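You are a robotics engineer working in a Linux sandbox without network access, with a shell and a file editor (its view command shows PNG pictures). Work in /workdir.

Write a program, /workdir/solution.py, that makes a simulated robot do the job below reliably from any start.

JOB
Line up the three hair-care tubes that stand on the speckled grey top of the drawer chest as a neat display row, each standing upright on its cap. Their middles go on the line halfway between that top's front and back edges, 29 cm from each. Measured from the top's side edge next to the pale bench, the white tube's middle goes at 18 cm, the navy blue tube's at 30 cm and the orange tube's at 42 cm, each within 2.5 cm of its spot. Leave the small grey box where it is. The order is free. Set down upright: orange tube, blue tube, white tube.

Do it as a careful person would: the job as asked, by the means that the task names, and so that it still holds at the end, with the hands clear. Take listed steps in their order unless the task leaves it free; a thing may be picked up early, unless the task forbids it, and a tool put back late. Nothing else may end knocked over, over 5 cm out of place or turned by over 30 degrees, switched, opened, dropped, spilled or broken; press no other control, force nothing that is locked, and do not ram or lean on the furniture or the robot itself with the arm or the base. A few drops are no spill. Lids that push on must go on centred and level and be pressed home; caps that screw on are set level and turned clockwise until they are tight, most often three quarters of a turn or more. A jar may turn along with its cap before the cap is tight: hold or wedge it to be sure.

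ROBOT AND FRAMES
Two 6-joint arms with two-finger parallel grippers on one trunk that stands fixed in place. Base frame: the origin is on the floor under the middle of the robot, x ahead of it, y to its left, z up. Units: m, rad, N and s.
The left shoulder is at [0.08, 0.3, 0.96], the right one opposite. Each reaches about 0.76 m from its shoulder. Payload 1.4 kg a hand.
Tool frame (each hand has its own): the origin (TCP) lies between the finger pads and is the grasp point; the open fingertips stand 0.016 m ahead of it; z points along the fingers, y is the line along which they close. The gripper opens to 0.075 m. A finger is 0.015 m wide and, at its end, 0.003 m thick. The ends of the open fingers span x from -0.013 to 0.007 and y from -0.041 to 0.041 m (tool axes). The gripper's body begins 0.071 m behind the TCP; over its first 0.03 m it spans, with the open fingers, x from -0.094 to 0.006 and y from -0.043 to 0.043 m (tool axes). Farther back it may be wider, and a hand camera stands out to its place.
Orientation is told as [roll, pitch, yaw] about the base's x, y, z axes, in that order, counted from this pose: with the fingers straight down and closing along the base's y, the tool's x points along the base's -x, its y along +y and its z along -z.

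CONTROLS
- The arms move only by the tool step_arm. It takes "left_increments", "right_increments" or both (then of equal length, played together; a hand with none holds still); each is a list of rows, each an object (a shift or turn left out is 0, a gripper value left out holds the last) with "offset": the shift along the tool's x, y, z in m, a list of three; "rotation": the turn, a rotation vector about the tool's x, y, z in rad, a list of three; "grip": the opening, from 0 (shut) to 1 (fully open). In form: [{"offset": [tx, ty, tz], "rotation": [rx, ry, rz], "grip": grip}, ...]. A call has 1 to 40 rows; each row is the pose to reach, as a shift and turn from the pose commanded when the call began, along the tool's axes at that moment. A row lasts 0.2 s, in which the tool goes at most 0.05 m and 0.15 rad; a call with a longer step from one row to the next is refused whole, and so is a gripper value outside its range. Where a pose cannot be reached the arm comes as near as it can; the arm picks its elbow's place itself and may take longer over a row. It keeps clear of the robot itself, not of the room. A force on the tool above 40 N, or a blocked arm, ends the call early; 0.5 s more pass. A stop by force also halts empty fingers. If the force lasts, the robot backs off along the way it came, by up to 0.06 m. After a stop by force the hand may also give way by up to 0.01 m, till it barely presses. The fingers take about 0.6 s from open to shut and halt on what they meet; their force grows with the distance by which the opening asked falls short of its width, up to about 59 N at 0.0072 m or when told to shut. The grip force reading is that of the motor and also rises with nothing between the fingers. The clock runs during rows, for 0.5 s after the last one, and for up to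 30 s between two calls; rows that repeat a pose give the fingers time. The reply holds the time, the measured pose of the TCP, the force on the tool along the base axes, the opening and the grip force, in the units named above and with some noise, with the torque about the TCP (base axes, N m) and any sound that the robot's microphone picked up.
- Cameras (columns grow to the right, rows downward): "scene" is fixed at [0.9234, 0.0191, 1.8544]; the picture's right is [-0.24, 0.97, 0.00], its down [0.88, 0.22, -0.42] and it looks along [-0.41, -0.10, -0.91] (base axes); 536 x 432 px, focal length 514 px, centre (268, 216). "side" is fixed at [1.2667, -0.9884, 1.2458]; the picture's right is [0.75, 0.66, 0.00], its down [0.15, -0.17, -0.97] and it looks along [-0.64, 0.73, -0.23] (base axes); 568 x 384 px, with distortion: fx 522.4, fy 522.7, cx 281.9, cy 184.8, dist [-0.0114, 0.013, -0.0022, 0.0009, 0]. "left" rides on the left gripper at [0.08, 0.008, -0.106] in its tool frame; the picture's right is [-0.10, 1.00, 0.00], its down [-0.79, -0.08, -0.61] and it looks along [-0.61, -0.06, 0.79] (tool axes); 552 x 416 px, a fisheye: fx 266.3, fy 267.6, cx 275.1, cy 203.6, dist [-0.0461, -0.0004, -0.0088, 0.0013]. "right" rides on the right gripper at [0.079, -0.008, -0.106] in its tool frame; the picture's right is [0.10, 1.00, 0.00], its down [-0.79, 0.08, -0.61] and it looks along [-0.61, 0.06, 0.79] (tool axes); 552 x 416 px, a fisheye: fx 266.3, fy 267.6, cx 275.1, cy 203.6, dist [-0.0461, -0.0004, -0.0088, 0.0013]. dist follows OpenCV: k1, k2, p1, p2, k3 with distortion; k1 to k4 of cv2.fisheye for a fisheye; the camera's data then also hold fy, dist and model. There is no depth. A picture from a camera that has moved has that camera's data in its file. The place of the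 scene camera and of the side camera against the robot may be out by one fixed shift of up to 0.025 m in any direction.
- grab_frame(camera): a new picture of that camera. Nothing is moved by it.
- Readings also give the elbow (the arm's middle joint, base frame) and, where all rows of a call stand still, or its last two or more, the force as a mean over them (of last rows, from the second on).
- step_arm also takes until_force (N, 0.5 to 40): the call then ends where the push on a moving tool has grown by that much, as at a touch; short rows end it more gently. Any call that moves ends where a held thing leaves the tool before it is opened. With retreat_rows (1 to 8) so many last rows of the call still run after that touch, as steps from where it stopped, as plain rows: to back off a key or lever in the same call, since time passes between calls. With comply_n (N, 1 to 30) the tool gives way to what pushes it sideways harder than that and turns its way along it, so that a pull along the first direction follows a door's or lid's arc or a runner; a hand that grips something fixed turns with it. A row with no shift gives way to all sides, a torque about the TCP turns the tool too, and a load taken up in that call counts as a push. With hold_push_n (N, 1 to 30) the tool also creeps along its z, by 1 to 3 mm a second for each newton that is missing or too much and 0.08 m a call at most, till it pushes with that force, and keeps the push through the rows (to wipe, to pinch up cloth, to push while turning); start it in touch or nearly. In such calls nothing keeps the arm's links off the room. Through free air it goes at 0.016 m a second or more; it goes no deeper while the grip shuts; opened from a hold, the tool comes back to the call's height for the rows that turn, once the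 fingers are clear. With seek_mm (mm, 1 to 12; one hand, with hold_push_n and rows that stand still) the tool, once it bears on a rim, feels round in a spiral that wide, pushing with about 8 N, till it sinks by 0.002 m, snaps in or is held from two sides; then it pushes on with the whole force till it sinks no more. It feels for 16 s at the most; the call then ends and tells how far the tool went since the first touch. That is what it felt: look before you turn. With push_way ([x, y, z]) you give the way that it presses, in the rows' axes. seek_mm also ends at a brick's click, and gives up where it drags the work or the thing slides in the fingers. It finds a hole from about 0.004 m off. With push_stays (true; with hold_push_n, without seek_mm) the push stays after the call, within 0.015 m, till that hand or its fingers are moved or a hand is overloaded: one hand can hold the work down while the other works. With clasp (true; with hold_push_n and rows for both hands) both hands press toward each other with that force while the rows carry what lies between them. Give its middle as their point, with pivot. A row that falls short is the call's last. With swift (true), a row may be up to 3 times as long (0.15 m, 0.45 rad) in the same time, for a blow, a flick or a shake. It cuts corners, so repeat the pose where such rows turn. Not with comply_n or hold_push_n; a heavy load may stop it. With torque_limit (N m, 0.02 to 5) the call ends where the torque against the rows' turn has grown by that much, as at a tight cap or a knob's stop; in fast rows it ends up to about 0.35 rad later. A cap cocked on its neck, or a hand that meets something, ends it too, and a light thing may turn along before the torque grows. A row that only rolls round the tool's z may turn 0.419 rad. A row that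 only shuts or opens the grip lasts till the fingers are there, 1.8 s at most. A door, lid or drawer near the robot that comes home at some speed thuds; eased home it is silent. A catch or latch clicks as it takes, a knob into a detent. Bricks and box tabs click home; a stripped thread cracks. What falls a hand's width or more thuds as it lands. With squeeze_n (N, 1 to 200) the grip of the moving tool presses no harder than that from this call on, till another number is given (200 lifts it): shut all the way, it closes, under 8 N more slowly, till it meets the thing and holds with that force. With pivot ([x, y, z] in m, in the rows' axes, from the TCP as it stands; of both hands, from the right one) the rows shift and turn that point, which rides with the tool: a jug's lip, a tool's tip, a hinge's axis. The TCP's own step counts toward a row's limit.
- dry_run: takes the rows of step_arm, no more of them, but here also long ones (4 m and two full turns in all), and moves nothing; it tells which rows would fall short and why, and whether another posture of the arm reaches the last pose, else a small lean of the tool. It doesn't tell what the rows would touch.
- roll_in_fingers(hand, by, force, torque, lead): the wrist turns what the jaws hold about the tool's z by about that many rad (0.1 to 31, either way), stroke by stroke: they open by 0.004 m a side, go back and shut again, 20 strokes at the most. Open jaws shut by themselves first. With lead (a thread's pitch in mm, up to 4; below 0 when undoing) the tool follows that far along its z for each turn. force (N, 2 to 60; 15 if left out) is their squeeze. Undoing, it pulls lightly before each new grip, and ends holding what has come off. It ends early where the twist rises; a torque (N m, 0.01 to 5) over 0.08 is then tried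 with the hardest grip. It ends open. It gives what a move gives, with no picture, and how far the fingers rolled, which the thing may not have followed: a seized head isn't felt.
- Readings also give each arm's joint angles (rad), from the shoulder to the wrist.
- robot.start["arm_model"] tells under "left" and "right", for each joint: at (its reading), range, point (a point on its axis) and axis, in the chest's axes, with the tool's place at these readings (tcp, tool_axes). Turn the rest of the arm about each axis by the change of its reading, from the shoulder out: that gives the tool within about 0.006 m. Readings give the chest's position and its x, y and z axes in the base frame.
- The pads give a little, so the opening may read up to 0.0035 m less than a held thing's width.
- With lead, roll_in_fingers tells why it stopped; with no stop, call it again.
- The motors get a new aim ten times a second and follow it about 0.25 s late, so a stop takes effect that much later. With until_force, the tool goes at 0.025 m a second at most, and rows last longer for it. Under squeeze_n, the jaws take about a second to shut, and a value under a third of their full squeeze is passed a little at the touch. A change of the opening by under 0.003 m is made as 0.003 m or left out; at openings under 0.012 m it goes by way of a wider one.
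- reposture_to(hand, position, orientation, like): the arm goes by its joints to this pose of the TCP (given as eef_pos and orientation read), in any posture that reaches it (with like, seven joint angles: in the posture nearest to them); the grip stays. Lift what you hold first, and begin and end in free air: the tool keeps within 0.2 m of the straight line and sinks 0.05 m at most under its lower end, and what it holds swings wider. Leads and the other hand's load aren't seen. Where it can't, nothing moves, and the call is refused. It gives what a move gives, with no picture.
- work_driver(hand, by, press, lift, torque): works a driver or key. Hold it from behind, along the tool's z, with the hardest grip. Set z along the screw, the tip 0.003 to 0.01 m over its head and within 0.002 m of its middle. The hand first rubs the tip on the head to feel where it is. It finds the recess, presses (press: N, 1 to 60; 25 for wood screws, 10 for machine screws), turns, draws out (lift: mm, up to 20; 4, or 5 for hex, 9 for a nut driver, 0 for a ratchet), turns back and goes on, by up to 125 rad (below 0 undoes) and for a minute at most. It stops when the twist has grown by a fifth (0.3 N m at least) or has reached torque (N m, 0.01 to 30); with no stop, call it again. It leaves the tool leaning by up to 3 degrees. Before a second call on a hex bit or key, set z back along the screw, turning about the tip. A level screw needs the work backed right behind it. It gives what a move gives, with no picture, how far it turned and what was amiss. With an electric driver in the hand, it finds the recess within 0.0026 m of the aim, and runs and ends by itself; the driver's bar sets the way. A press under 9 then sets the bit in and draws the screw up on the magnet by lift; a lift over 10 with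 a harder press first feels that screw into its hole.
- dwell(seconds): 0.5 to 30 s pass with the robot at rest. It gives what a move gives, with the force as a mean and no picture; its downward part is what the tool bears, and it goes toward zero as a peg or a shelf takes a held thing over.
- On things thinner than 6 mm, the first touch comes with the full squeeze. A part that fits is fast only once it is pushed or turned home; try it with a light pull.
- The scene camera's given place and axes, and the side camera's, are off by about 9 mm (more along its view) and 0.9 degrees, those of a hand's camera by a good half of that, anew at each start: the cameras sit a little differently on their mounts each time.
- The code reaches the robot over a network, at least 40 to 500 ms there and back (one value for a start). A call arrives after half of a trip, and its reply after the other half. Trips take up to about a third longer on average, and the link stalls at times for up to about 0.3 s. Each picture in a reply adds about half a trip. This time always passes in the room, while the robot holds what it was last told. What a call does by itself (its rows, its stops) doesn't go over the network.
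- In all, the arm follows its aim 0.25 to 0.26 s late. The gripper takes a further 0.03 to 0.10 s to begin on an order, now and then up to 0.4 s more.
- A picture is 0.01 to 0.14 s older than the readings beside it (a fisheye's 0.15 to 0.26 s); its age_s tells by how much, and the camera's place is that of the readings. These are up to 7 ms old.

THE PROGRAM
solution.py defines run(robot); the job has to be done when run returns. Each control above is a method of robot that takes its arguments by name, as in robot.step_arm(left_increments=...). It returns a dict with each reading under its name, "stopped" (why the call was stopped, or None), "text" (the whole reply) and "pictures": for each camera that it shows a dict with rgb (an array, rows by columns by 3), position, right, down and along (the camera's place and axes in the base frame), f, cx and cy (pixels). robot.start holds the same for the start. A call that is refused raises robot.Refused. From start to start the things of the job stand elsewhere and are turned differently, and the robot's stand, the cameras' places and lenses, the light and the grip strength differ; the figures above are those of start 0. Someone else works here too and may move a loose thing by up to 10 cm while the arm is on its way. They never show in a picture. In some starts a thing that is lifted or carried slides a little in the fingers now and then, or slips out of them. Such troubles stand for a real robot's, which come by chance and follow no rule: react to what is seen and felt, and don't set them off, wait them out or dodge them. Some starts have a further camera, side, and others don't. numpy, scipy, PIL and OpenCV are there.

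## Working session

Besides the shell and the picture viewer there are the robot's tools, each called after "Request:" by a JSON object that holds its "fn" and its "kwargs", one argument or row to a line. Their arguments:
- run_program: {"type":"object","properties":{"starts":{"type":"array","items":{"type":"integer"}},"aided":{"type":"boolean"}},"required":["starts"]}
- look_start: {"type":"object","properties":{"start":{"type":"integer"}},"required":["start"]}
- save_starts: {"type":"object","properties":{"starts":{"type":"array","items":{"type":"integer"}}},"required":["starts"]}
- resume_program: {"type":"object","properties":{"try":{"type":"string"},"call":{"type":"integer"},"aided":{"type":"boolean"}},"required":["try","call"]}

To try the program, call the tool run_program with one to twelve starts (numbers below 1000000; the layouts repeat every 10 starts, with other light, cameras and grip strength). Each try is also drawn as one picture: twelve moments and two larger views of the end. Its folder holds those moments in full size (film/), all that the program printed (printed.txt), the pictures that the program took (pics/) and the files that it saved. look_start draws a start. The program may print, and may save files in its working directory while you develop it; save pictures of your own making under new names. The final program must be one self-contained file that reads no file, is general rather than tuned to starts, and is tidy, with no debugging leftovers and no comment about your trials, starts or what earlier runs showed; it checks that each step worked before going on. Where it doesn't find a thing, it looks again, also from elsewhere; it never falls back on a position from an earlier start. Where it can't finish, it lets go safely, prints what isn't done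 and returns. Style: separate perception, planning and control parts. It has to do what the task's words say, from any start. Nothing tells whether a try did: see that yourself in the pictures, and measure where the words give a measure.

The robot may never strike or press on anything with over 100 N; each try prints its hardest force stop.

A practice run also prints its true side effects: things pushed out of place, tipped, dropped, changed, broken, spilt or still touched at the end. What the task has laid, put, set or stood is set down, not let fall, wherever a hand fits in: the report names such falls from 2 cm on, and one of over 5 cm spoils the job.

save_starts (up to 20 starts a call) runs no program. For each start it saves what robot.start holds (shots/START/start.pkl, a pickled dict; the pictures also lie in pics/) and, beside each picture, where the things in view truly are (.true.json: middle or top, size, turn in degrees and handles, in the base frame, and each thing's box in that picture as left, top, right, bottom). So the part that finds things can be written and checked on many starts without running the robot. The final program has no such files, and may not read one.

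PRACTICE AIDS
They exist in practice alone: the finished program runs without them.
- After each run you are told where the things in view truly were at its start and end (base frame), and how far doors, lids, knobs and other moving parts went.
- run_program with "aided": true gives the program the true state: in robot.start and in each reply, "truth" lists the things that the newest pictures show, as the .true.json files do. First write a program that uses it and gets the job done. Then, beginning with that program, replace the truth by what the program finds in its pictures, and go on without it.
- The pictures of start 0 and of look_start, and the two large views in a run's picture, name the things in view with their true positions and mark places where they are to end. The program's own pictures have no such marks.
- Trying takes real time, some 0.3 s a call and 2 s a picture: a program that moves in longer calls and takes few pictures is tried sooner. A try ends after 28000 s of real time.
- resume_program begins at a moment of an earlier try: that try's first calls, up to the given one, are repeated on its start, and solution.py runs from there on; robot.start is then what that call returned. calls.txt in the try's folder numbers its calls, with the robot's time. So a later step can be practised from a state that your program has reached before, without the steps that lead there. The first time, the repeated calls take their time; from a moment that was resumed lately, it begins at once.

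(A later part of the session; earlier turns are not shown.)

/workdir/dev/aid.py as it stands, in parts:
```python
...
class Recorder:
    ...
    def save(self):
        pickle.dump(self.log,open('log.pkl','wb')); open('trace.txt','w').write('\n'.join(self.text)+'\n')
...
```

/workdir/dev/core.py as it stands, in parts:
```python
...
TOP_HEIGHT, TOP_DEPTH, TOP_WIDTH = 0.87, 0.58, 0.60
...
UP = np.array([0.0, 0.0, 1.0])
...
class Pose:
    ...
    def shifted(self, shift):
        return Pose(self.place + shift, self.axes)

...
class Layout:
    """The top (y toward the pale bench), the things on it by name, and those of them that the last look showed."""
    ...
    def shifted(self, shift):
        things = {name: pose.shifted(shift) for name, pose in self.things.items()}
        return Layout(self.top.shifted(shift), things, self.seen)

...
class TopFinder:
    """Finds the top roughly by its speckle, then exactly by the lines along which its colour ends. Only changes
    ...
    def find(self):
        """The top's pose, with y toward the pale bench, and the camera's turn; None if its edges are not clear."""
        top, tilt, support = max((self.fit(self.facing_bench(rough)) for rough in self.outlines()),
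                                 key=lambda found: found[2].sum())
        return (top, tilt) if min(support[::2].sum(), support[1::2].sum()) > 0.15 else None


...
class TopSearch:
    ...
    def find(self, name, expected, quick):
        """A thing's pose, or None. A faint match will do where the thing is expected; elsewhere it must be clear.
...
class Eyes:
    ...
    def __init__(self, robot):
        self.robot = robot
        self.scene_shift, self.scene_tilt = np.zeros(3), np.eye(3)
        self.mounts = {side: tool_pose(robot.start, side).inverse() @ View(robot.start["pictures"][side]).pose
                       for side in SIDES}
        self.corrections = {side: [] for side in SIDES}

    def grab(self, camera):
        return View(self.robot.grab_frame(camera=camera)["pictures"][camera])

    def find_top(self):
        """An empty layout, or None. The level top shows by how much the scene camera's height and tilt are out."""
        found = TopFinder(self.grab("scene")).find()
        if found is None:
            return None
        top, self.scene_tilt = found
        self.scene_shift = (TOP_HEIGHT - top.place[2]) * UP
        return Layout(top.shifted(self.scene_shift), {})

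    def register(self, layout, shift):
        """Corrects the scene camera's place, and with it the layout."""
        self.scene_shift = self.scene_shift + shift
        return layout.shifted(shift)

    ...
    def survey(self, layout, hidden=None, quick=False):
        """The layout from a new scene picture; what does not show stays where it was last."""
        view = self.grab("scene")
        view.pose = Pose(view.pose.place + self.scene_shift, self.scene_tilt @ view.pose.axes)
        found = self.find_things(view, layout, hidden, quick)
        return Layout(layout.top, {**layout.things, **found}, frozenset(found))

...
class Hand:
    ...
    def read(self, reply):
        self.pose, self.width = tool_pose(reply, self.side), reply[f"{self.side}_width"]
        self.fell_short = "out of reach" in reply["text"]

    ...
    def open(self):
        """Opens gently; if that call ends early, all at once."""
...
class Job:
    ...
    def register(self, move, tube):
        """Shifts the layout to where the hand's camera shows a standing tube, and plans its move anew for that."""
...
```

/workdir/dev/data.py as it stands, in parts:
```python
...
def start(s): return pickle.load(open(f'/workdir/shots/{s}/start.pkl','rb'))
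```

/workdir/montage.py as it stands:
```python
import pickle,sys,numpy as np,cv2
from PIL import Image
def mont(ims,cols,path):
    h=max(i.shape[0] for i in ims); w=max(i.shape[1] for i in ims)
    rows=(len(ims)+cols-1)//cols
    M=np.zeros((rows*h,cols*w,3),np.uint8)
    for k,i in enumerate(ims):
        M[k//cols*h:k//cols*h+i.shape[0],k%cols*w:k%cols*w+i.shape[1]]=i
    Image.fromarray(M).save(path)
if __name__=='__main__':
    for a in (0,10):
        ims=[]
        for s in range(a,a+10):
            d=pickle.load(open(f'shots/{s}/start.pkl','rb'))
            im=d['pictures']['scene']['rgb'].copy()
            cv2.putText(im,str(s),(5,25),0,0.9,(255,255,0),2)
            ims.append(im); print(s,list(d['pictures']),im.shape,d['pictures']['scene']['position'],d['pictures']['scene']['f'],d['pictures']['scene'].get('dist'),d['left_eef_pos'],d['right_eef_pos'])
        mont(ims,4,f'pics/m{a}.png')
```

View /workdir/pics/a.png

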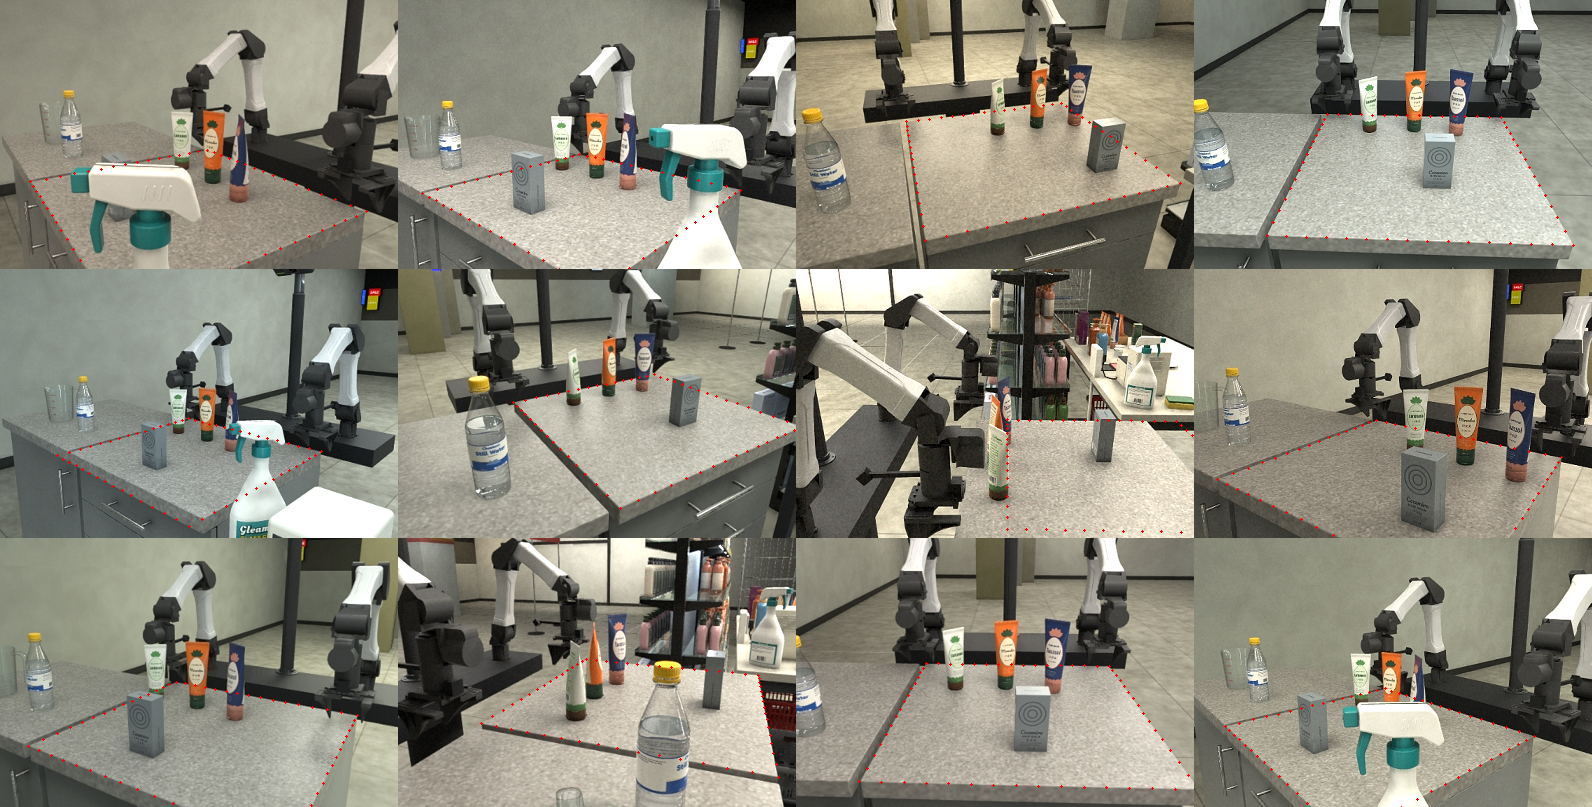

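```bash
cd /workdir && python - <<'EOF'
p='src/b5_eyes.py'; t=open(p).read()
a=t.index('    def find_top(self):'); b=t.index('    def register(')
t=t[:a]+'''    def find_top(self):
        """An empty layout from the first fixed camera that shows the top, or None. That camera watches the scene
        from then on, and the level top shows by how much its height and tilt are out."""
        for camera in "scene", "side":
            found = camera in self.robot.start["pictures"] and TopFinder(self.grab(camera)).find()
            if found:
                self.scene_camera, (top, self.scene_tilt) = camera, found
                self.scene_shift = (TOP_HEIGHT - top.place[2]) * UP
                return Layout(top.shifted(self.scene_shift), {})
        return None

'''+t[b:]
t=t.replace("self.scene_shift, self.scene_tilt = np.zeros(3), np.eye(3)",'self.scene_camera, self.scene_shift, self.scene_tilt = "scene", np.zeros(3), np.eye(3)')
t=t.replace('view = self.grab("scene")','view = self.grab(self.scene_camera)')
open(p,'w').write(t)
p='src/b2_top.py'; t=open(p).read()
t=t.replace("support[1::2].sum()) > 0.15","support[1::2].sum()) > 0.25")
open(p,'w').write(t)
EOF
./build.sh && cat src/b2_top.py && sed -n 1,50p src/b5_eyes.py && awk 'length>120{print FILENAME": "FNR}' dev/core.py; grep -n "debug\|self.sides" dev/core.py; python -m pyflakes dev/core.py 2>&1 | head; cat dev/stub.py
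```

```text
OUTWARD = direction(np.radians([0, 90, 180, 270]))
EDGE_DISTANCE = np.array([TOP_DEPTH, TOP_WIDTH, TOP_DEPTH, TOP_WIDTH]) / 2


def beside_edge(edge, offset, along):
    """Points in the top's frame that lie this far outside one of its edges, and this far along it."""
    across = EDGE_DISTANCE[edge] + offset
    return across[..., None] * OUTWARD[edge] + along[..., None] * np.cross(UP, OUTWARD[edge])


class TopFinder:
    """Finds the top roughly by its speckle, then exactly by the lines along which its colour ends. Only changes
    of brightness along an edge count as speckle, so that the edge itself and straight lines beside it do not."""
    CELL = 0.004
    AHEAD = np.array([0.62, 0.0, TOP_HEIGHT])
    ALONG, OFFSETS = np.arange(-70, 71) * CELL, np.arange(-120, 91) * 0.001
    HEIGHT_DOUBT, TILT_DOUBT, EDGE_DOUBT = 0.02, 0.01, 0.004

    def __init__(self, view):
        self.view = view
        grey, logs = view.rgb.mean(-1), np.log(view.rgb + 10)
        around = cv2.medianBlur(grey.astype(np.uint8), 31)
        self.maps = blur(np.dstack([np.log(grey + 40), np.log((around + 10.0) / (grey + 10))]).astype(np.float32), 0.7)
        self.colours = np.dstack([logs.mean(-1), 4 * (logs - logs.mean(-1, keepdims=True))])
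        light, _, shown = self.look(self.AHEAD + self.grid(0.2))
        self.grain = np.median(cv2.blur(np.abs(np.diff(light, append=0)), (11, 3))[shown])

    def grid(self, half):
        return np.moveaxis(np.mgrid[-half:half:self.CELL, -half:half:self.CELL, :1], 0, -1)[:, :, 0]

    def look(self, points):
        """Brightness, darkness against the surroundings, and visibility at points."""
        pixels = self.view.project(points)
        return (*np.moveaxis(sample(self.maps, pixels), -1, 0), self.view.shows(pixels))

    def speckle(self, change, dark=0.0):
        """From 0 to 1: how much a stretch looks like the top, rather than smooth or like a dark groove."""
        return np.clip(2.2 * change / self.grain - 0.75, 0.0, 1.0) * np.clip(1.6 - dark / 0.12, 0.0, 1.0)

    def rectangles(self, axes):
        """The places of a bird's-eye view, and how well a speckled rectangle with these axes fits about each."""
        grid, half = self.grid(0.62), round(EDGE_DISTANCE.mean() / self.CELL)
        places = Pose(self.AHEAD, axes).apply(grid)
        light, dark, shown = self.look(places)
        total = np.where(np.abs(grid).max(-1) > 0.3, -np.inf, 0.0)
        for flip in np.asarray, np.transpose:
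            change = np.abs(np.diff(flip(light), append=0))
            speckle = self.speckle(cv2.blur(change, (11, 3)), cv2.blur(flip(dark), (11, 3)))
            known = cv2.erode(flip(shown).astype(np.uint8), np.ones((9, 13)), borderValue=0)
            total += flip(cv2.blur(known * (2 * speckle - 1), (2 * half, 2 * half)))
            for way in -1, 1:
                step = known * (np.roll(speckle, 2 * way, 0) - np.roll(speckle, -2 * way, 0))
                line = cv2.blur(step, (2 * half, 1)) / np.sqrt(cv2.blur(known * 1.0, (2 * half, 1)) + 0.05)
                on_edge = np.roll(cv2.dilate(line, np.ones((3, 1))), -way * half, 0)
                within = cv2.dilate(line, np.ones((2 * half - 15, 1)))
                total += flip(on_edge - within)
        return places.reshape(-1, 3), total.ravel()

    def outlines(self):
        """Rough poses of the best few rectangles before the robot."""
        axes = max(about_z(np.radians(np.arange(-45, 45, 2.5))), key=lambda axes: self.rectangles(axes)[1].max())
        places, total = self.rectangles(axes)
        for _ in range(8):
            peak = places[total.argmax()]
            total[np.linalg.norm(places - peak, axis=1) < 0.06] = -np.inf
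            yield Pose(peak, axes)

    def goes_on(self, top, edge):
        """How much what lies beyond an edge has the top's colour and speckle."""
        offsets = np.r_[-0.05:-0.01:8j, 0.05:0.09:8j].reshape(2, 8, 1, 1)
        points = top.apply(beside_edge(edge, offsets, self.ALONG[1:].reshape(10, 14)))
        (light, dark, shown), colours = self.look(points), sample(self.colours, self.view.project(points))
        speckle = np.median(self.speckle(np.abs(np.diff(light[1])).mean(-1), dark[1].mean(-1)), 0)
        same_colour = np.exp(-(np.subtract(*np.median(colours, (1, 3)))**2).sum(-1) / 0.15**2)
        shown = shown.all((0, 1, 3))
        return (same_colour * (0.3 + speckle)) @ shown / (shown.sum() + 2)

    def facing_bench(self, top):
        """The top turned so that y points to its open side, across from the speckled top that adjoins."""
        adjoining = max(range(4), key=lambda edge: self.goes_on(top, edge))
        return Pose(top.place, top.axes @ about_z((adjoining - 3) * np.pi / 2))

    def edge_map(self, top, edge):
        """How much each place beside an edge looks like the top's end: a step in colour and in speckle, with the
        top's own colour right up to it. The lower rim of the slab's darker face has no such colour before it."""
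        def band(image, first, last):
            return np.roll(cv2.blur(image, (11, last - first + 1)), -(first + last) // 2, 0)

        points = top.apply(beside_edge(edge, self.OFFSETS[:, None], self.ALONG))
        colours, (light, _, shown) = sample(self.colours, self.view.project(points)), self.look(points)
        change = np.abs(np.diff(light, append=light[:, -1:]))
        well_inside, inside, outside = (self.speckle(band(change, *rows)) for rows in ((-16, -4), (-6, -2), (2, 6)))
        step = ((band(colours, -3, -1) - band(colours, 1, 3))**2).sum(-1) + 1e-9
        step = step / cv2.dilate(step, np.ones((11, 1))) * step / (step + 0.08**2)
        same_colour = np.exp(-((band(colours, -12, -4) - band(colours, -40, -24))**2).sum(-1) / 0.12**2)
        known = cv2.erode(shown.astype(np.uint8), np.ones((9, 5)))
        return (step + (inside - outside) / 2) * same_colour * (0.3 + 0.7 * well_inside) * known

    def trace(self, top, edge):
        """Points along the best straight line near an edge, and the evidence for each."""
        middles, slopes = np.mgrid[-0.06:0.06:0.001, -0.07:0.07:0.0035].reshape(2, -1, 1)
        offsets = middles + slopes * self.ALONG
        cells = np.broadcast_arrays(np.arange(len(self.ALONG)), (offsets - self.OFFSETS[0]) / 0.001)
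        evidence = np.maximum(sample(self.edge_map(top, edge), np.stack(cells, -1)) - 0.25, 0)
        best = evidence.sum(-1).argmax()
        return top.apply(beside_edge(edge, offsets[best], self.ALONG)), evidence[best]

    def fit(self, rough):
        """The top near a rough pose, the turn of the camera that makes it level, and the support of each edge."""
        camera = self.view.pose.place
        points, evidence = map(np.array, zip(*(self.trace(rough, edge) for edge in range(4))))

        def solved(change):
            return Pose(rough.place + change[:3], rough.axes @ about_z(change[3])), turn([*change[4:], 0.0])

        def gaps(change):
            top, tilt = solved(change)
            rays = (points - camera) @ tilt.T
            hits = top.inverse().apply(camera + rays * (top.place[2] - camera[2]) / rays[..., 2:])
            return (hits * OUTWARD[:, None]).sum(-1) - EDGE_DISTANCE[:, None]

        def misfit(change, reach):
            bounded = np.sqrt(evidence) * reach * np.tanh(gaps(change) / reach) / self.EDGE_DOUBT
            return np.r_[bounded.ravel(), change[2] / self.HEIGHT_DOUBT, change[4:] / self.TILT_DOUBT]

        change = np.zeros(6)
        for reach in 0.04, 0.01, 0.003:
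            change = least_squares(misfit, change, args=(reach,), x_scale=0.01).x
        return (*solved(change), (evidence * (np.abs(gaps(change)) < 0.003)).mean(-1))

    def find(self):
        """The top's pose, with y toward the pale bench, and the camera's turn; None if its edges are not clear."""
        top, tilt, support = max((self.fit(self.facing_bench(rough)) for rough in self.outlines()),
                                 key=lambda found: found[2].sum())
        return (top, tilt) if min(support[::2].sum(), support[1::2].sum()) > 0.25 else None


class Eyes:
    """Takes the pictures and keeps the cameras' corrections."""

    def __init__(self, robot):
        self.robot = robot
        self.scene_camera, self.scene_shift, self.scene_tilt = "scene", np.zeros(3), np.eye(3)
        self.mounts = {side: tool_pose(robot.start, side).inverse() @ View(robot.start["pictures"][side]).pose
                       for side in SIDES}
        self.corrections = {side: [] for side in SIDES}

    def grab(self, camera):
        return View(self.robot.grab_frame(camera=camera)["pictures"][camera])

    def find_top(self):
        """An empty layout from the first fixed camera that shows the top, or None. That camera watches the scene
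        from then on, and the level top shows by how much its height and tilt are out."""
        for camera in "scene", "side":
            found = camera in self.robot.start["pictures"] and TopFinder(self.grab(camera)).find()
            if found:
                self.scene_camera, (top, self.scene_tilt) = camera, found
                self.scene_shift = (TOP_HEIGHT - top.place[2]) * UP
                return Layout(top.shifted(self.scene_shift), {})
        return None

    def register(self, layout, shift):
        """Corrects the scene camera's place, and with it the layout."""
        self.scene_shift = self.scene_shift + shift
        return layout.shifted(shift)

    def find_things(self, view, layout, hidden=None, quick=False):
        search, found = TopSearch(view, layout.top), {}
        if hidden:
            search.paint_out(hidden, layout.things[hidden])
        for name in MODELS:
            pose = name != hidden and search.find(name, layout.things.get(name), quick)
            if pose:
                found[name] = pose
                search.paint_out(name, pose)
        return found

    def survey(self, layout, hidden=None, quick=False):
        """The layout from a new scene picture; what does not show stays where it was last."""
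        view = self.grab(self.scene_camera)
        view.pose = Pose(view.pose.place + self.scene_shift, self.scene_tilt @ view.pose.axes)
        found = self.find_things(view, layout, hidden, quick)
        return Layout(layout.top, {**layout.things, **found}, frozenset(found))

    def fill_in(self, layout, side):
python3.13: No module named pyflakes
import sys
sys.path.insert(0,'/workdir/dev')
import core as S, aid
def run(robot):
    rec=aid.Recorder(S,robot); aid.spy(S,rec)
    try: S.run(rec)
    finally: rec.save()
```

```bash
cd /workdir && cp dev/core.py dev/final_v3.py && cat > dev/stub_side.py <<'EOF'
import sys
sys.path.insert(0,'/workdir/dev')
import core as S, aid
def run(robot):
    find=S.TopFinder.find
    S.TopFinder.find=lambda self: None if self.view.size[0]==robot.start['pictures']['scene']['rgb'].shape[1] else find(self)
    rec=aid.Recorder(S,robot); aid.spy(S,rec)
    try: S.run(rec)
    finally: rec.save(); S.TopFinder.find=find
EOF
cp dev/stub_side.py solution.py; python - <<'EOF'
from PIL import Image
for s in 202,203,205: print(s,Image.open(f'/workdir/shots/{s}/pics/000_scene.png').size,Image.open(f'/workdir/shots/{s}/pics/000_side.png').size)
EOF
```

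```text
202 (536, 432) (568, 384)
203 (536, 432) (568, 384)
205 (536, 432) (568, 384)
```

Request:
{"fn": "run_program", "kwargs": {
  "starts": [202,203,205],
  "aided": true
}}

```text
start 202: the program ran to its end; ended at 329 s after 158 calls; force stops 0; side effects: none; picture: runs/038_start202/film.png
truly, at the start (base frame, m): orange conditioner tube middle [0.55, 0.134, 0.969], turned 110.0 degrees; supply chest worktop top [0.67, 0.02, 0.87], turned 90.0 degrees; navy hair mask tube middle [0.57, 0.264, 0.974], turned 60.0 degrees; white scalp cream tube middle [0.56, -0.006, 0.959], turned 130.0 degrees; hair mask flip lid middle [0.57, 0.264, 0.873], turned to -0.0 degrees (shut 0.0, open 150.0); conditioner flip lid middle [0.55, 0.134, 0.873], turned to -0.0 degrees (shut 0.0, open 150.0); scalp cream flip lid middle [0.56, -0.006, 0.873], turned to -0.0 degrees (shut 0.0, open 150.0)
truly, at the end (base frame, m): orange conditioner tube middle [0.672, -0.1, 0.969], turned 104.0 degrees; supply chest worktop top [0.67, 0.02, 0.87], turned 90.0 degrees; navy hair mask tube middle [0.682, 0.012, 0.974], turned 54.0 degrees; white scalp cream tube middle [0.677, 0.136, 0.959], turned 162.0 degrees
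truly, parts that move: hair mask flip lid turns from 0 (shut) to 150 (open) degrees: -0 at the start, -0 to -0 on the way, -0 at the end; conditioner flip lid turns from 0 (shut) to 150 (open) degrees: -0 at the start, -0 to -0 on the way, -0 at the end; scalp cream flip lid turns from 0 (shut) to 150 (open) degrees: -0 at the start, -0 to -0 on the way, -0 at the end; top supply chest drawer slides from 0 (shut) to 445 (open) mm: 0 at the start, 0 to 0 on the way, 0 at the end; second supply chest drawer slides from 0 (shut) to 445 (open) mm: 0 at the start, 0 to 0 on the way, 0 at the end

start 203: the program ran to its end; ended at 665 s after 289 calls; force stops 0; side effects: none; picture: runs/038_start203/film.png
truly, at the start (base frame, m): orange conditioner tube middle [0.431, -0.03, 0.969], turned 110.0 degrees; supply chest worktop top [0.62, -0.03, 0.87], turned 90.0 degrees; navy hair mask tube middle [0.451, 0.1, 0.974], turned 60.0 degrees; white scalp cream tube middle [0.441, -0.17, 0.959], turned 130.0 degrees; scalp cream flip lid middle [0.441, -0.17, 0.873], turned to -0.0 degrees (shut 0.0, open 150.0); hair mask flip lid middle [0.451, 0.1, 0.873], turned to -0.0 degrees (shut 0.0, open 150.0); conditioner flip lid middle [0.431, -0.03, 0.873], turned to -0.0 degrees (shut 0.0, open 150.0)
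truly, at the end (base frame, m): orange conditioner tube middle [0.613, -0.155, 0.969], turned 88.0 degrees; supply chest worktop top [0.62, -0.03, 0.87], turned 90.0 degrees; navy hair mask tube middle [0.625, -0.029, 0.974], turned 47.0 degrees; white scalp cream tube middle [0.625, 0.081, 0.959], turned 117.0 degrees; conditioner flip lid middle [0.614, -0.156, 0.873], turned to -0.0 degrees (shut 0.0, open 150.0)
truly, parts that move: scalp cream flip lid turns from 0 (shut) to 150 (open) degrees: -0 at the start, -0 to -0 on the way, -0 at the end; hair mask flip lid turns from 0 (shut) to 150 (open) degrees: -0 at the start, -0 to -0 on the way, -0 at the end; conditioner flip lid turns from 0 (shut) to 150 (open) degrees: -0 at the start, -0 to -0 on the way, -0 at the end; top supply chest drawer slides from 0 (shut) to 445 (open) mm: 0 at the start, 0 to 0 on the way, 0 at the end; second supply chest drawer slides from 0 (shut) to 445 (open) mm: 0 at the start, 0 to 0 on the way, 0 at the end
Setback: the navy tube is not where it was.

start 205: the program ran to its end; ended at 611 s after 261 calls; force stops 0; side effects: none; picture: runs/038_start205/film.png
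truly, at the start (base frame, m): orange conditioner tube middle [0.432, 0.02, 0.969], turned 110.0 degrees; supply chest worktop top [0.62, 0.02, 0.87], turned 90.0 degrees; navy hair mask tube middle [0.452, 0.15, 0.974], turned 60.0 degrees; white scalp cream tube middle [0.442, -0.12, 0.959], turned 130.0 degrees; hair mask flip lid middle [0.452, 0.15, 0.873], turned to -0.0 degrees (shut 0.0, open 150.0); scalp cream flip lid middle [0.442, -0.12, 0.873], turned to -0.0 degrees (shut 0.0, open 150.0); conditioner flip lid middle [0.432, 0.02, 0.873], turned to -0.0 degrees (shut 0.0, open 150.0)
truly, at the end (base frame, m): orange conditioner tube middle [0.618, -0.099, 0.969], turned 86.0 degrees; supply chest worktop top [0.62, 0.02, 0.87], turned 90.0 degrees; navy hair mask tube middle [0.63, 0.015, 0.974], turned 68.0 degrees; white scalp cream tube middle [0.613, 0.173, 0.959], turned -174.0 degrees; scalp cream flip lid middle [0.613, 0.173, 0.873], turned to -0.0 degrees (shut 0.0, open 150.0)
truly, parts that move: hair mask flip lid turns from 0 (shut) to 150 (open) degrees: -0 at the start, -0 to -0 on the way, -0 at the end; scalp cream flip lid turns from 0 (shut) to 150 (open) degrees: -0 at the start, -0 to -0 on the way, -0 at the end; conditioner flip lid turns from 0 (shut) to 150 (open) degrees: -0 at the start, -0 to -0 on the way, -0 at the end; top supply chest drawer slides from 0 (shut) to 445 (open) mm: 0 at the start, 0 to 0 on the way, 0 at the end; second supply chest drawer slides from 0 (shut) to 445 (open) mm: 0 at the start, 0 to 0 on the way, 0 at the end
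```

```bash
cd /workdir && cp dev/final_v3.py solution.py && ls runs | tail -3 && for d in runs/032_*; do echo $d $(ls $d/pics | grep -c side.png) side pictures; done
```

```text
038_start202
038_start203
038_start205
runs/032_* 0 side picturesls: cannot access 'runs/032_*/pics': No such file or directory
```

```bash
cd /workdir && cat dev/aid.py | head -80; for s in 202 203 205; do echo == $s; ls runs/038_start$s/pics | grep -c side.png; cat runs/038_start$s/printed.txt | cut -c1-220 | head -50; done; python dev/summ.py 'runs/038_*'
```

```text
"""Development only: a recorder around the robot, and eyes that read the truth."""
import pickle, sys, numpy as np
LIDS={'orange':'conditioner flip lid','navy':'hair mask flip lid','white':'scalp cream flip lid'}
def true_tubes(S,things):
    by={t['name']:t for t in things}; out={}
    for t in things:
        if t['name'].endswith('tube'):
            n=t['name'].split()[0]; lid=by.get(LIDS[n]); c=np.array(t['centre']); half=S.MAKES[n+' tube'].length/2+.0035
            if lid is None: z=S.UP; x=S.direction(np.radians(t['yaw']))
            else: z=S.unit(c-np.array(lid['centre'])); x=np.array(lid['axis'])
            if t['tilt']==0: z=S.UP
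            x=S.unit(x-z*(x@z))
            out[n+' tube']=S.Pose(c-z*(half+.0005),np.c_[x,np.cross(z,x),z])
    return out
class Recorder:
    def __init__(self,S,robot,verbose=True):
        self.S,self.robot,self.start,self.Refused=S,robot,robot.start,robot.Refused
        self.last=robot.start; self.truth=robot.start.get('truth'); self.log=[]; self.n=0; self.seen={}; self.verbose=verbose; self.text=[]; self.said=set()
        S.print=lambda *a: self.say(*a)
    def say(self,*a):
        t=' '.join(map(str,a)); self.text.append('## '+t)
        if t.startswith('Done'): return
        if t not in self.said: print(t); self.said.add(t)
    def __getattr__(self,name):
        f=getattr(self.robot,name)
        def call(**kw):
            r=f(**kw); self.n+=1
            fr=sys._getframe(1); tags=[]
            while fr and len(tags)<8:
                tags.append(fr.f_code.co_name); fr=fr.f_back
            tags=[t for t in tags if t not in ('play','g','glide','do','run','<module>','call','<lambda>','<listcomp>','main','_run_code','_run_module_as_main')][:3]
            if r.get('truth'): self.truth=r['truth']
            if name!='grab_frame': self.last=r
            self.log.append(dict(n=self.n,call=name,tags=tags,kw={k:v for k,v in kw.items() if 'increments' not in k},
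                 side=next((k.split('_')[0] for k in kw if 'increments' in k),None),
                 reading={k:v for k,v in self.last.items() if k not in ('pictures','truth','text','arm_model')},truth=self.truth,
                 pics={c:{k:v for k,v in p.items() if k!='rgb'} for c,p in r.get('pictures',{}).items()}))
            if self.verbose:
                e=self.log[-1]; s=f"{self.n:3d} {self.last['clock']:6.1f} {'<'.join(tags):28s}"
                if e['side']:
                    h=e['side']; s+=f" {h[0]} {np.round(r[h+'_eef_pos'],3)} {np.round(np.degrees(r[h+'_orientation'])).astype(int)} w{r[h+'_width']*1e3:.1f} f{r[h+'_grasp_force']:.0f}"
                else: s+=' '+str(kw.get('camera',''))
                if r.get('stopped'): s+=' STOP '+str(r['stopped'])
                if 'sound' in r['text'] or 'heard' in r['text']: s+=' '+' '.join(l for l in r['text'].split('\n') if 'sound' in l or 'heard' in l)
                odd=[l for l in r['text'].split('\n') if name!='grab_frame' and not l.startswith(('left_','right_','clock','chest','truth')) and 'joints allow' not in l and 'heard' not in l and l.strip()]
                if odd: s+=' TEXT '+' / '.join(odd)[:260]
                if self.truth:
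                    for n,t in true_tubes(self.S,self.truth).items():
                        v=np.r_[np.round((t.place-[0,0,.87])*1e3),round(np.degrees(t.tilt)),[round(np.degrees(self.S.bearing(t.axes[:,2])))]*(t.tilt>.35)].astype(int)
                        if n not in self.seen or v.tolist()!=self.seen[n].tolist(): s+=f' | {n[0]} {v.tolist()}'
                        self.seen[n]=v
                    for t in self.truth:
                        if 'box' in t['name'] and 'hair' in t['name']:
                            if self.seen.get('box')!=t['centre']: s+=f" | box {t['centre']}"
                            self.seen['box']=t['centre']
                self.text.append(s)
            return r
        return call
    def save(self):
        pickle.dump(self.log,open('log.pkl','wb')); open('trace.txt','w').write('\n'.join(self.text)+'\n')
class TrueEyes:
    def __init__(self,S,rec): self.S,self.rec=S,rec; self.top=None; self.tubes={}
    def survey(self,hands):
        S=self.S; self.rec.grab_frame(camera='scene'); cl=[]
        for t in self.rec.truth:
            if 'worktop' in t['name'] and 'supply chest' in t['name']: self.top=S.Pose(np.array(t['top']),np.eye(3))
            elif 'hair balm box' in t['name']: cl.append((*t['centre'][:2],.039,.998))
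        self.tubes.update(true_tubes(S,self.rec.truth))
        return S.Layout(self.top,dict(self.tubes),np.array(cl).reshape(-1,4))
    def sight(self,hand,name,guess,held=False):
        self.rec.grab_frame(camera=hand.side)
        return true_tubes(self.S,self.rec.truth).get(name)
def spy(S,rec):
    """Notes what the program believes beside the trace."""
    def wrap(cls,name,note):
        f=getattr(cls,name)
        def g(self,*a,**k):
            r=f(self,*a,**k); rec.text.append('   '+note(self,r,*a,**k)); return r
        setattr(cls,name,g)
    mm=lambda v:np.round(np.array(v)*1e3).astype(int).tolist()
== 202
34
== 203
54
Setback: the navy tube is not where it was.
== 205
50
038_start202 miss [2, 14, 8] maxtilt [4, 3, 2] release z/tilt 0/2 0/0 0/0 0/2 lift [ 2 15 26] 
038_start203 miss [9, 5, 10] maxtilt [4, 2, 3] release z/tilt 0/2 0/1 1/3 0/0 0/1 0/0 0/2 0/1 lift [ 1 13 28] ['38:o50mm3deg', '39:o0mm3deg']
038_start205 miss [2, 11, 34] maxtilt [1, 2, 3] release z/tilt 0/1 0/1 0/2 0/1 1/3 0/1 0/0 lift [ 3 13 24] 
```

View /workdir/runs/038_start205/film.png

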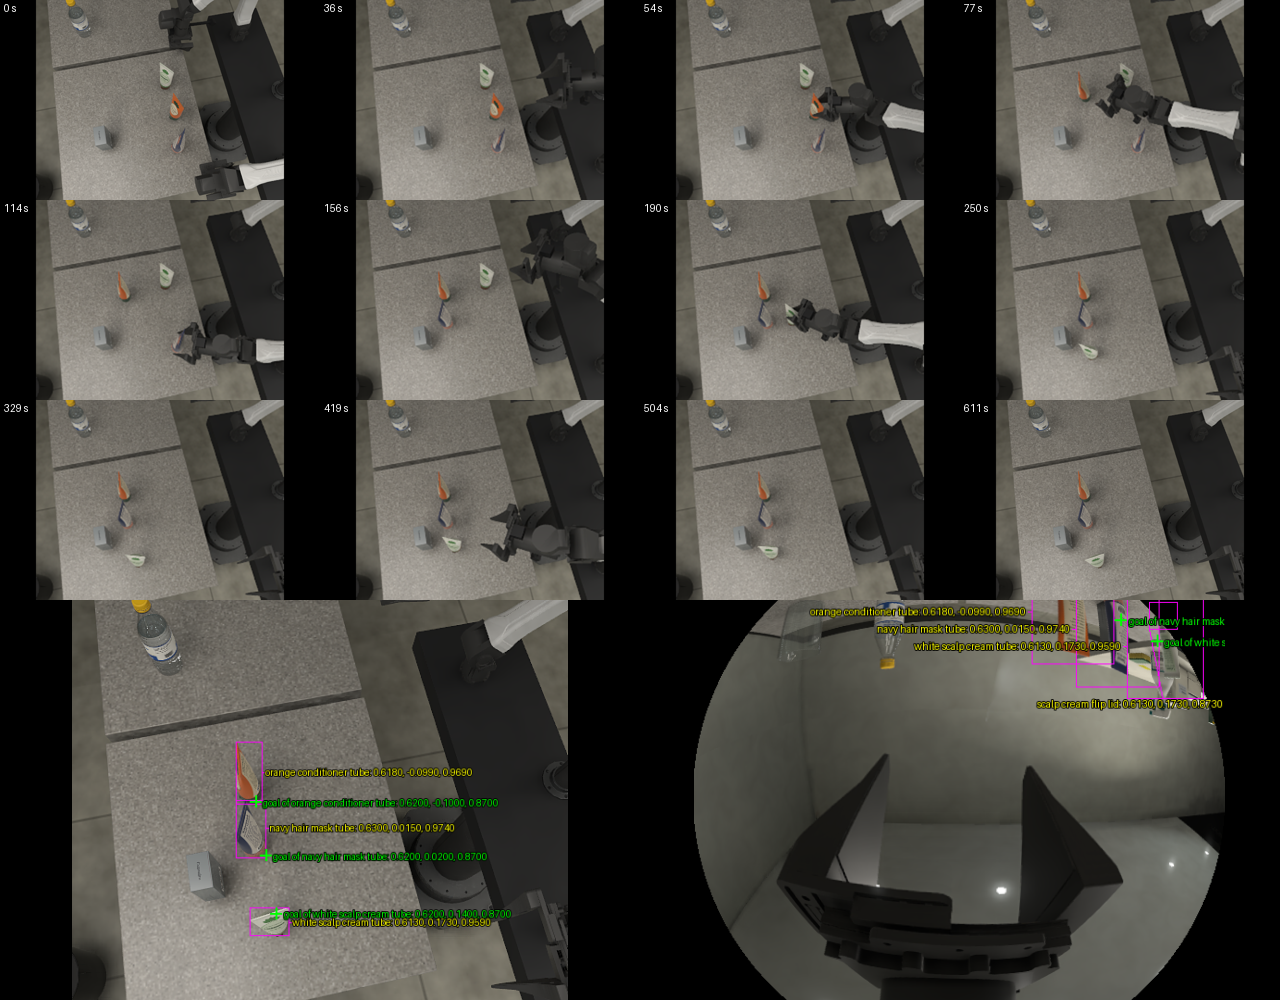

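```bash
cd /workdir && for s in 205 203; do echo == $s; grep -nE "^ +[a-z]|##" runs/038_start$s/trace.txt | grep -viE "sight|seat" | cut -c1-230 | awk 'NR%1==0' | grep -iE "move|##|plan" | head -24; done; grep -nE "^ *3[5-9] |^ *40 " runs/038_start203/trace.txt | cut -c1-200; python - <<'EOF'
import glob,sys,numpy as np
from PIL import Image
from montage import mont
ims=[]
for s in 205,203:
    fs=sorted(glob.glob(f'runs/038_start{s}/pics/*_side.png')); ims+=[np.array(Image.open(f))[...,:3] for f in (fs[len(fs)//2],fs[-8],fs[-1])]
mont(ims,3,'pics/a.png')
EOF
```

```text
== 205
13:   plan orange tube left [[429, 19, 960, -16, 70], [537, -18, 960, -18, 70], [612, -97, 960, -40, 70]] 4.9
65:   plan navy tube left [[447, 165, 960, -24, 70], [534, 97, 960, -23, 70], [621, 30, 960, -16, 70]] 3.7
119:   plan white tube left [[444, -117, 960, -40, 70], [553, 79, 960, -24, 70], [628, 139, 960, -24, 70]] 4.1
184:   plan white tube left [[652, 112, 960, -40, 70], [606, 132, 960, -33, 70], [631, 142, 960, -24, 70]] 10.7
239:   plan white tube left [[617, 226, 960, -8, 70], [615, 197, 960, -11, 70], [613, 168, 960, -8, 70]] 3.2
288:   plan white tube left [[591, 92, 960, -32, 70], [598, 102, 960, -36, 70], [606, 113, 960, -24, 70]] 3.2
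342:   plan white tube left [[650, 106, 960, -48, 70], [604, 130, 960, -33, 70], [629, 140, 960, -24, 70]] 13.9
394:   plan none
395:## Done: the orange tube stands 1 mm from its spot.
396:## Done: the navy tube stands 7 mm from its spot.
397:## Done: the white tube stands 7 mm from its spot.
== 203
13:   plan orange tube left [[420, -30, 960, -8, 70], [530, -71, 960, -22, 70], [605, -151, 960, -32, 70]] 6.9
77:   plan navy tube left [[442, 85, 960, -40, 70], [528, 19, 960, -47, 70], [614, -46, 960, -56, 70]] 5.4
138:   plan white tube left [[450, -179, 960, -48, 70], [551, 23, 960, -45, 70], [626, 83, 960, -32, 70]] 4.1
177:## Setback: the navy tube is not where it was.
192:   plan white tube left [[499, -40, 960, -32, 70], [541, 18, 960, -30, 70], [616, 77, 960, -24, 70]] 3.6
223:## Setback: the navy tube is not where it was.
240:   plan white tube left [[509, -31, 960, -32, 70], [552, 26, 960, -29, 70], [627, 86, 960, -24, 70]] 3.6
272:## Setback: the navy tube is not where it was.
287:   plan white tube left [[502, -12, 960, -32, 70], [562, 40, 960, -27, 70], [622, 92, 960, -24, 70]] 3.6
318:## Setback: the navy tube is not where it was.
333:   plan white tube left [[515, -5, 960, -32, 70], [570, 38, 960, -27, 70], [624, 81, 960, -24, 70]] 3.5
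384:   plan white tube left [[614, 41, 960, -32, 70], [618, 49, 960, -24, 70], [622, 57, 960, -24, 70]] 3.1
431:   plan none
435:   plan none
436:## Done: the orange tube stands 8 mm from its spot.
437:## Done: the navy tube stands 1 mm from its spot.
438:## Done: the white tube stands 1 mm from its spot.
50: 35   57.7 grab<survey<check_unmoved    side
52: 36   59.9 bring<carry<make             l [ 0.575 -0.12   0.99 ] [-14 -69 -14] w49.7 f22 | o [575, -114, 10, 2]
53: 37   59.9 grab<survey<check_unmoved    side
55: 38   62.0 bring<carry<make             l [ 0.616 -0.166  1.014] [-18 -72 -14] w49.4 f21 | o [606, -152, 1, 3]
56: 39   62.0 grab<close_up<sight          left
59: 40   64.3 bring<carry<make             l [ 0.614 -0.164  0.983] [-14 -70 -18] w49.4 f23 | o [609, -154, 1, 3]
```

View /workdir/pics/a.png

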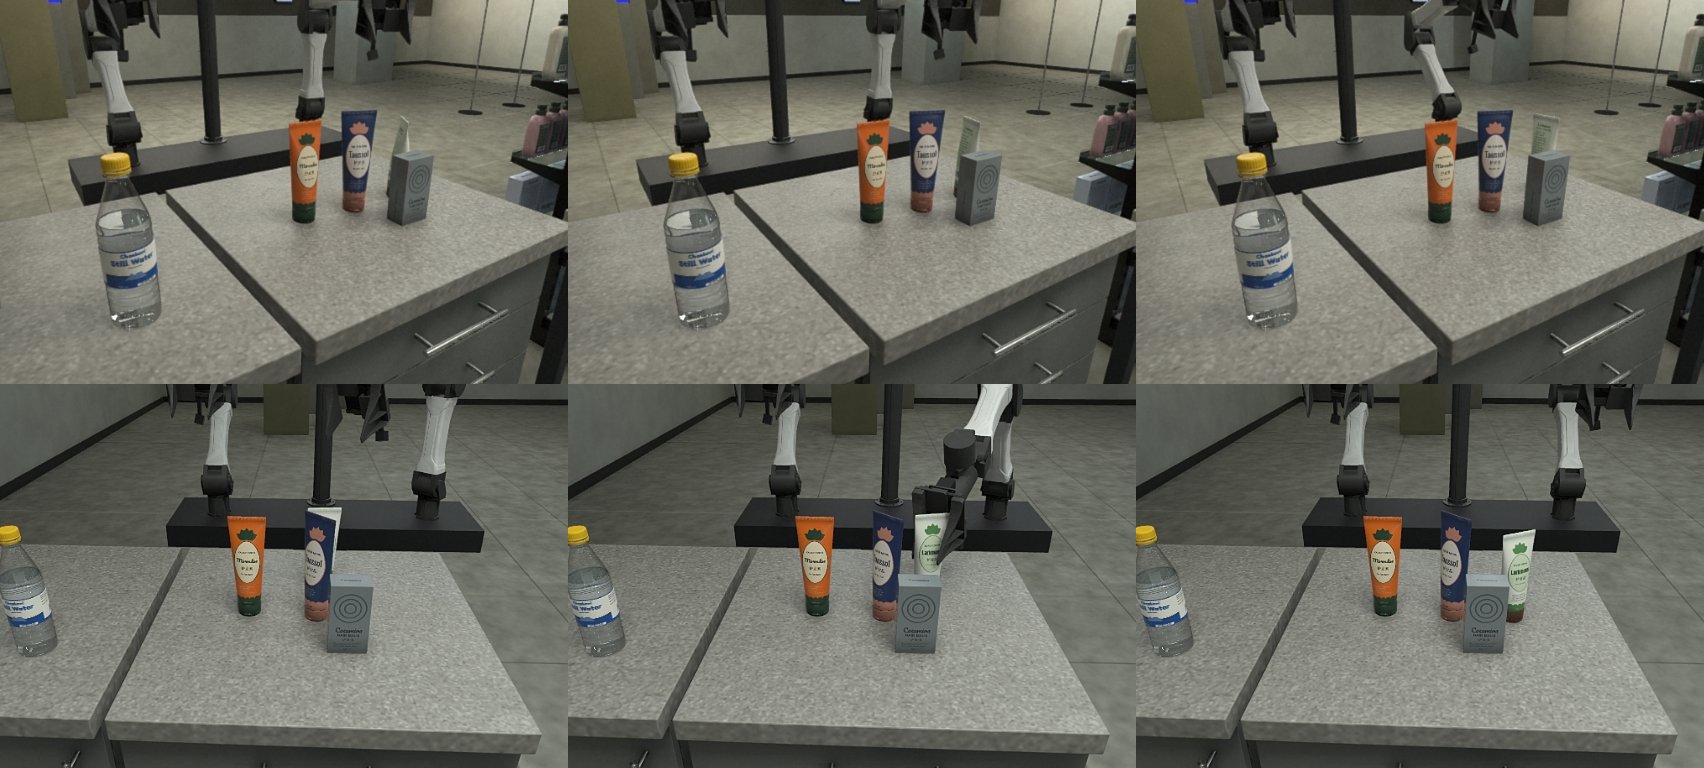

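```bash
cd /workdir && cp dev/stub.py solution.py
```

```text
(no output)
```

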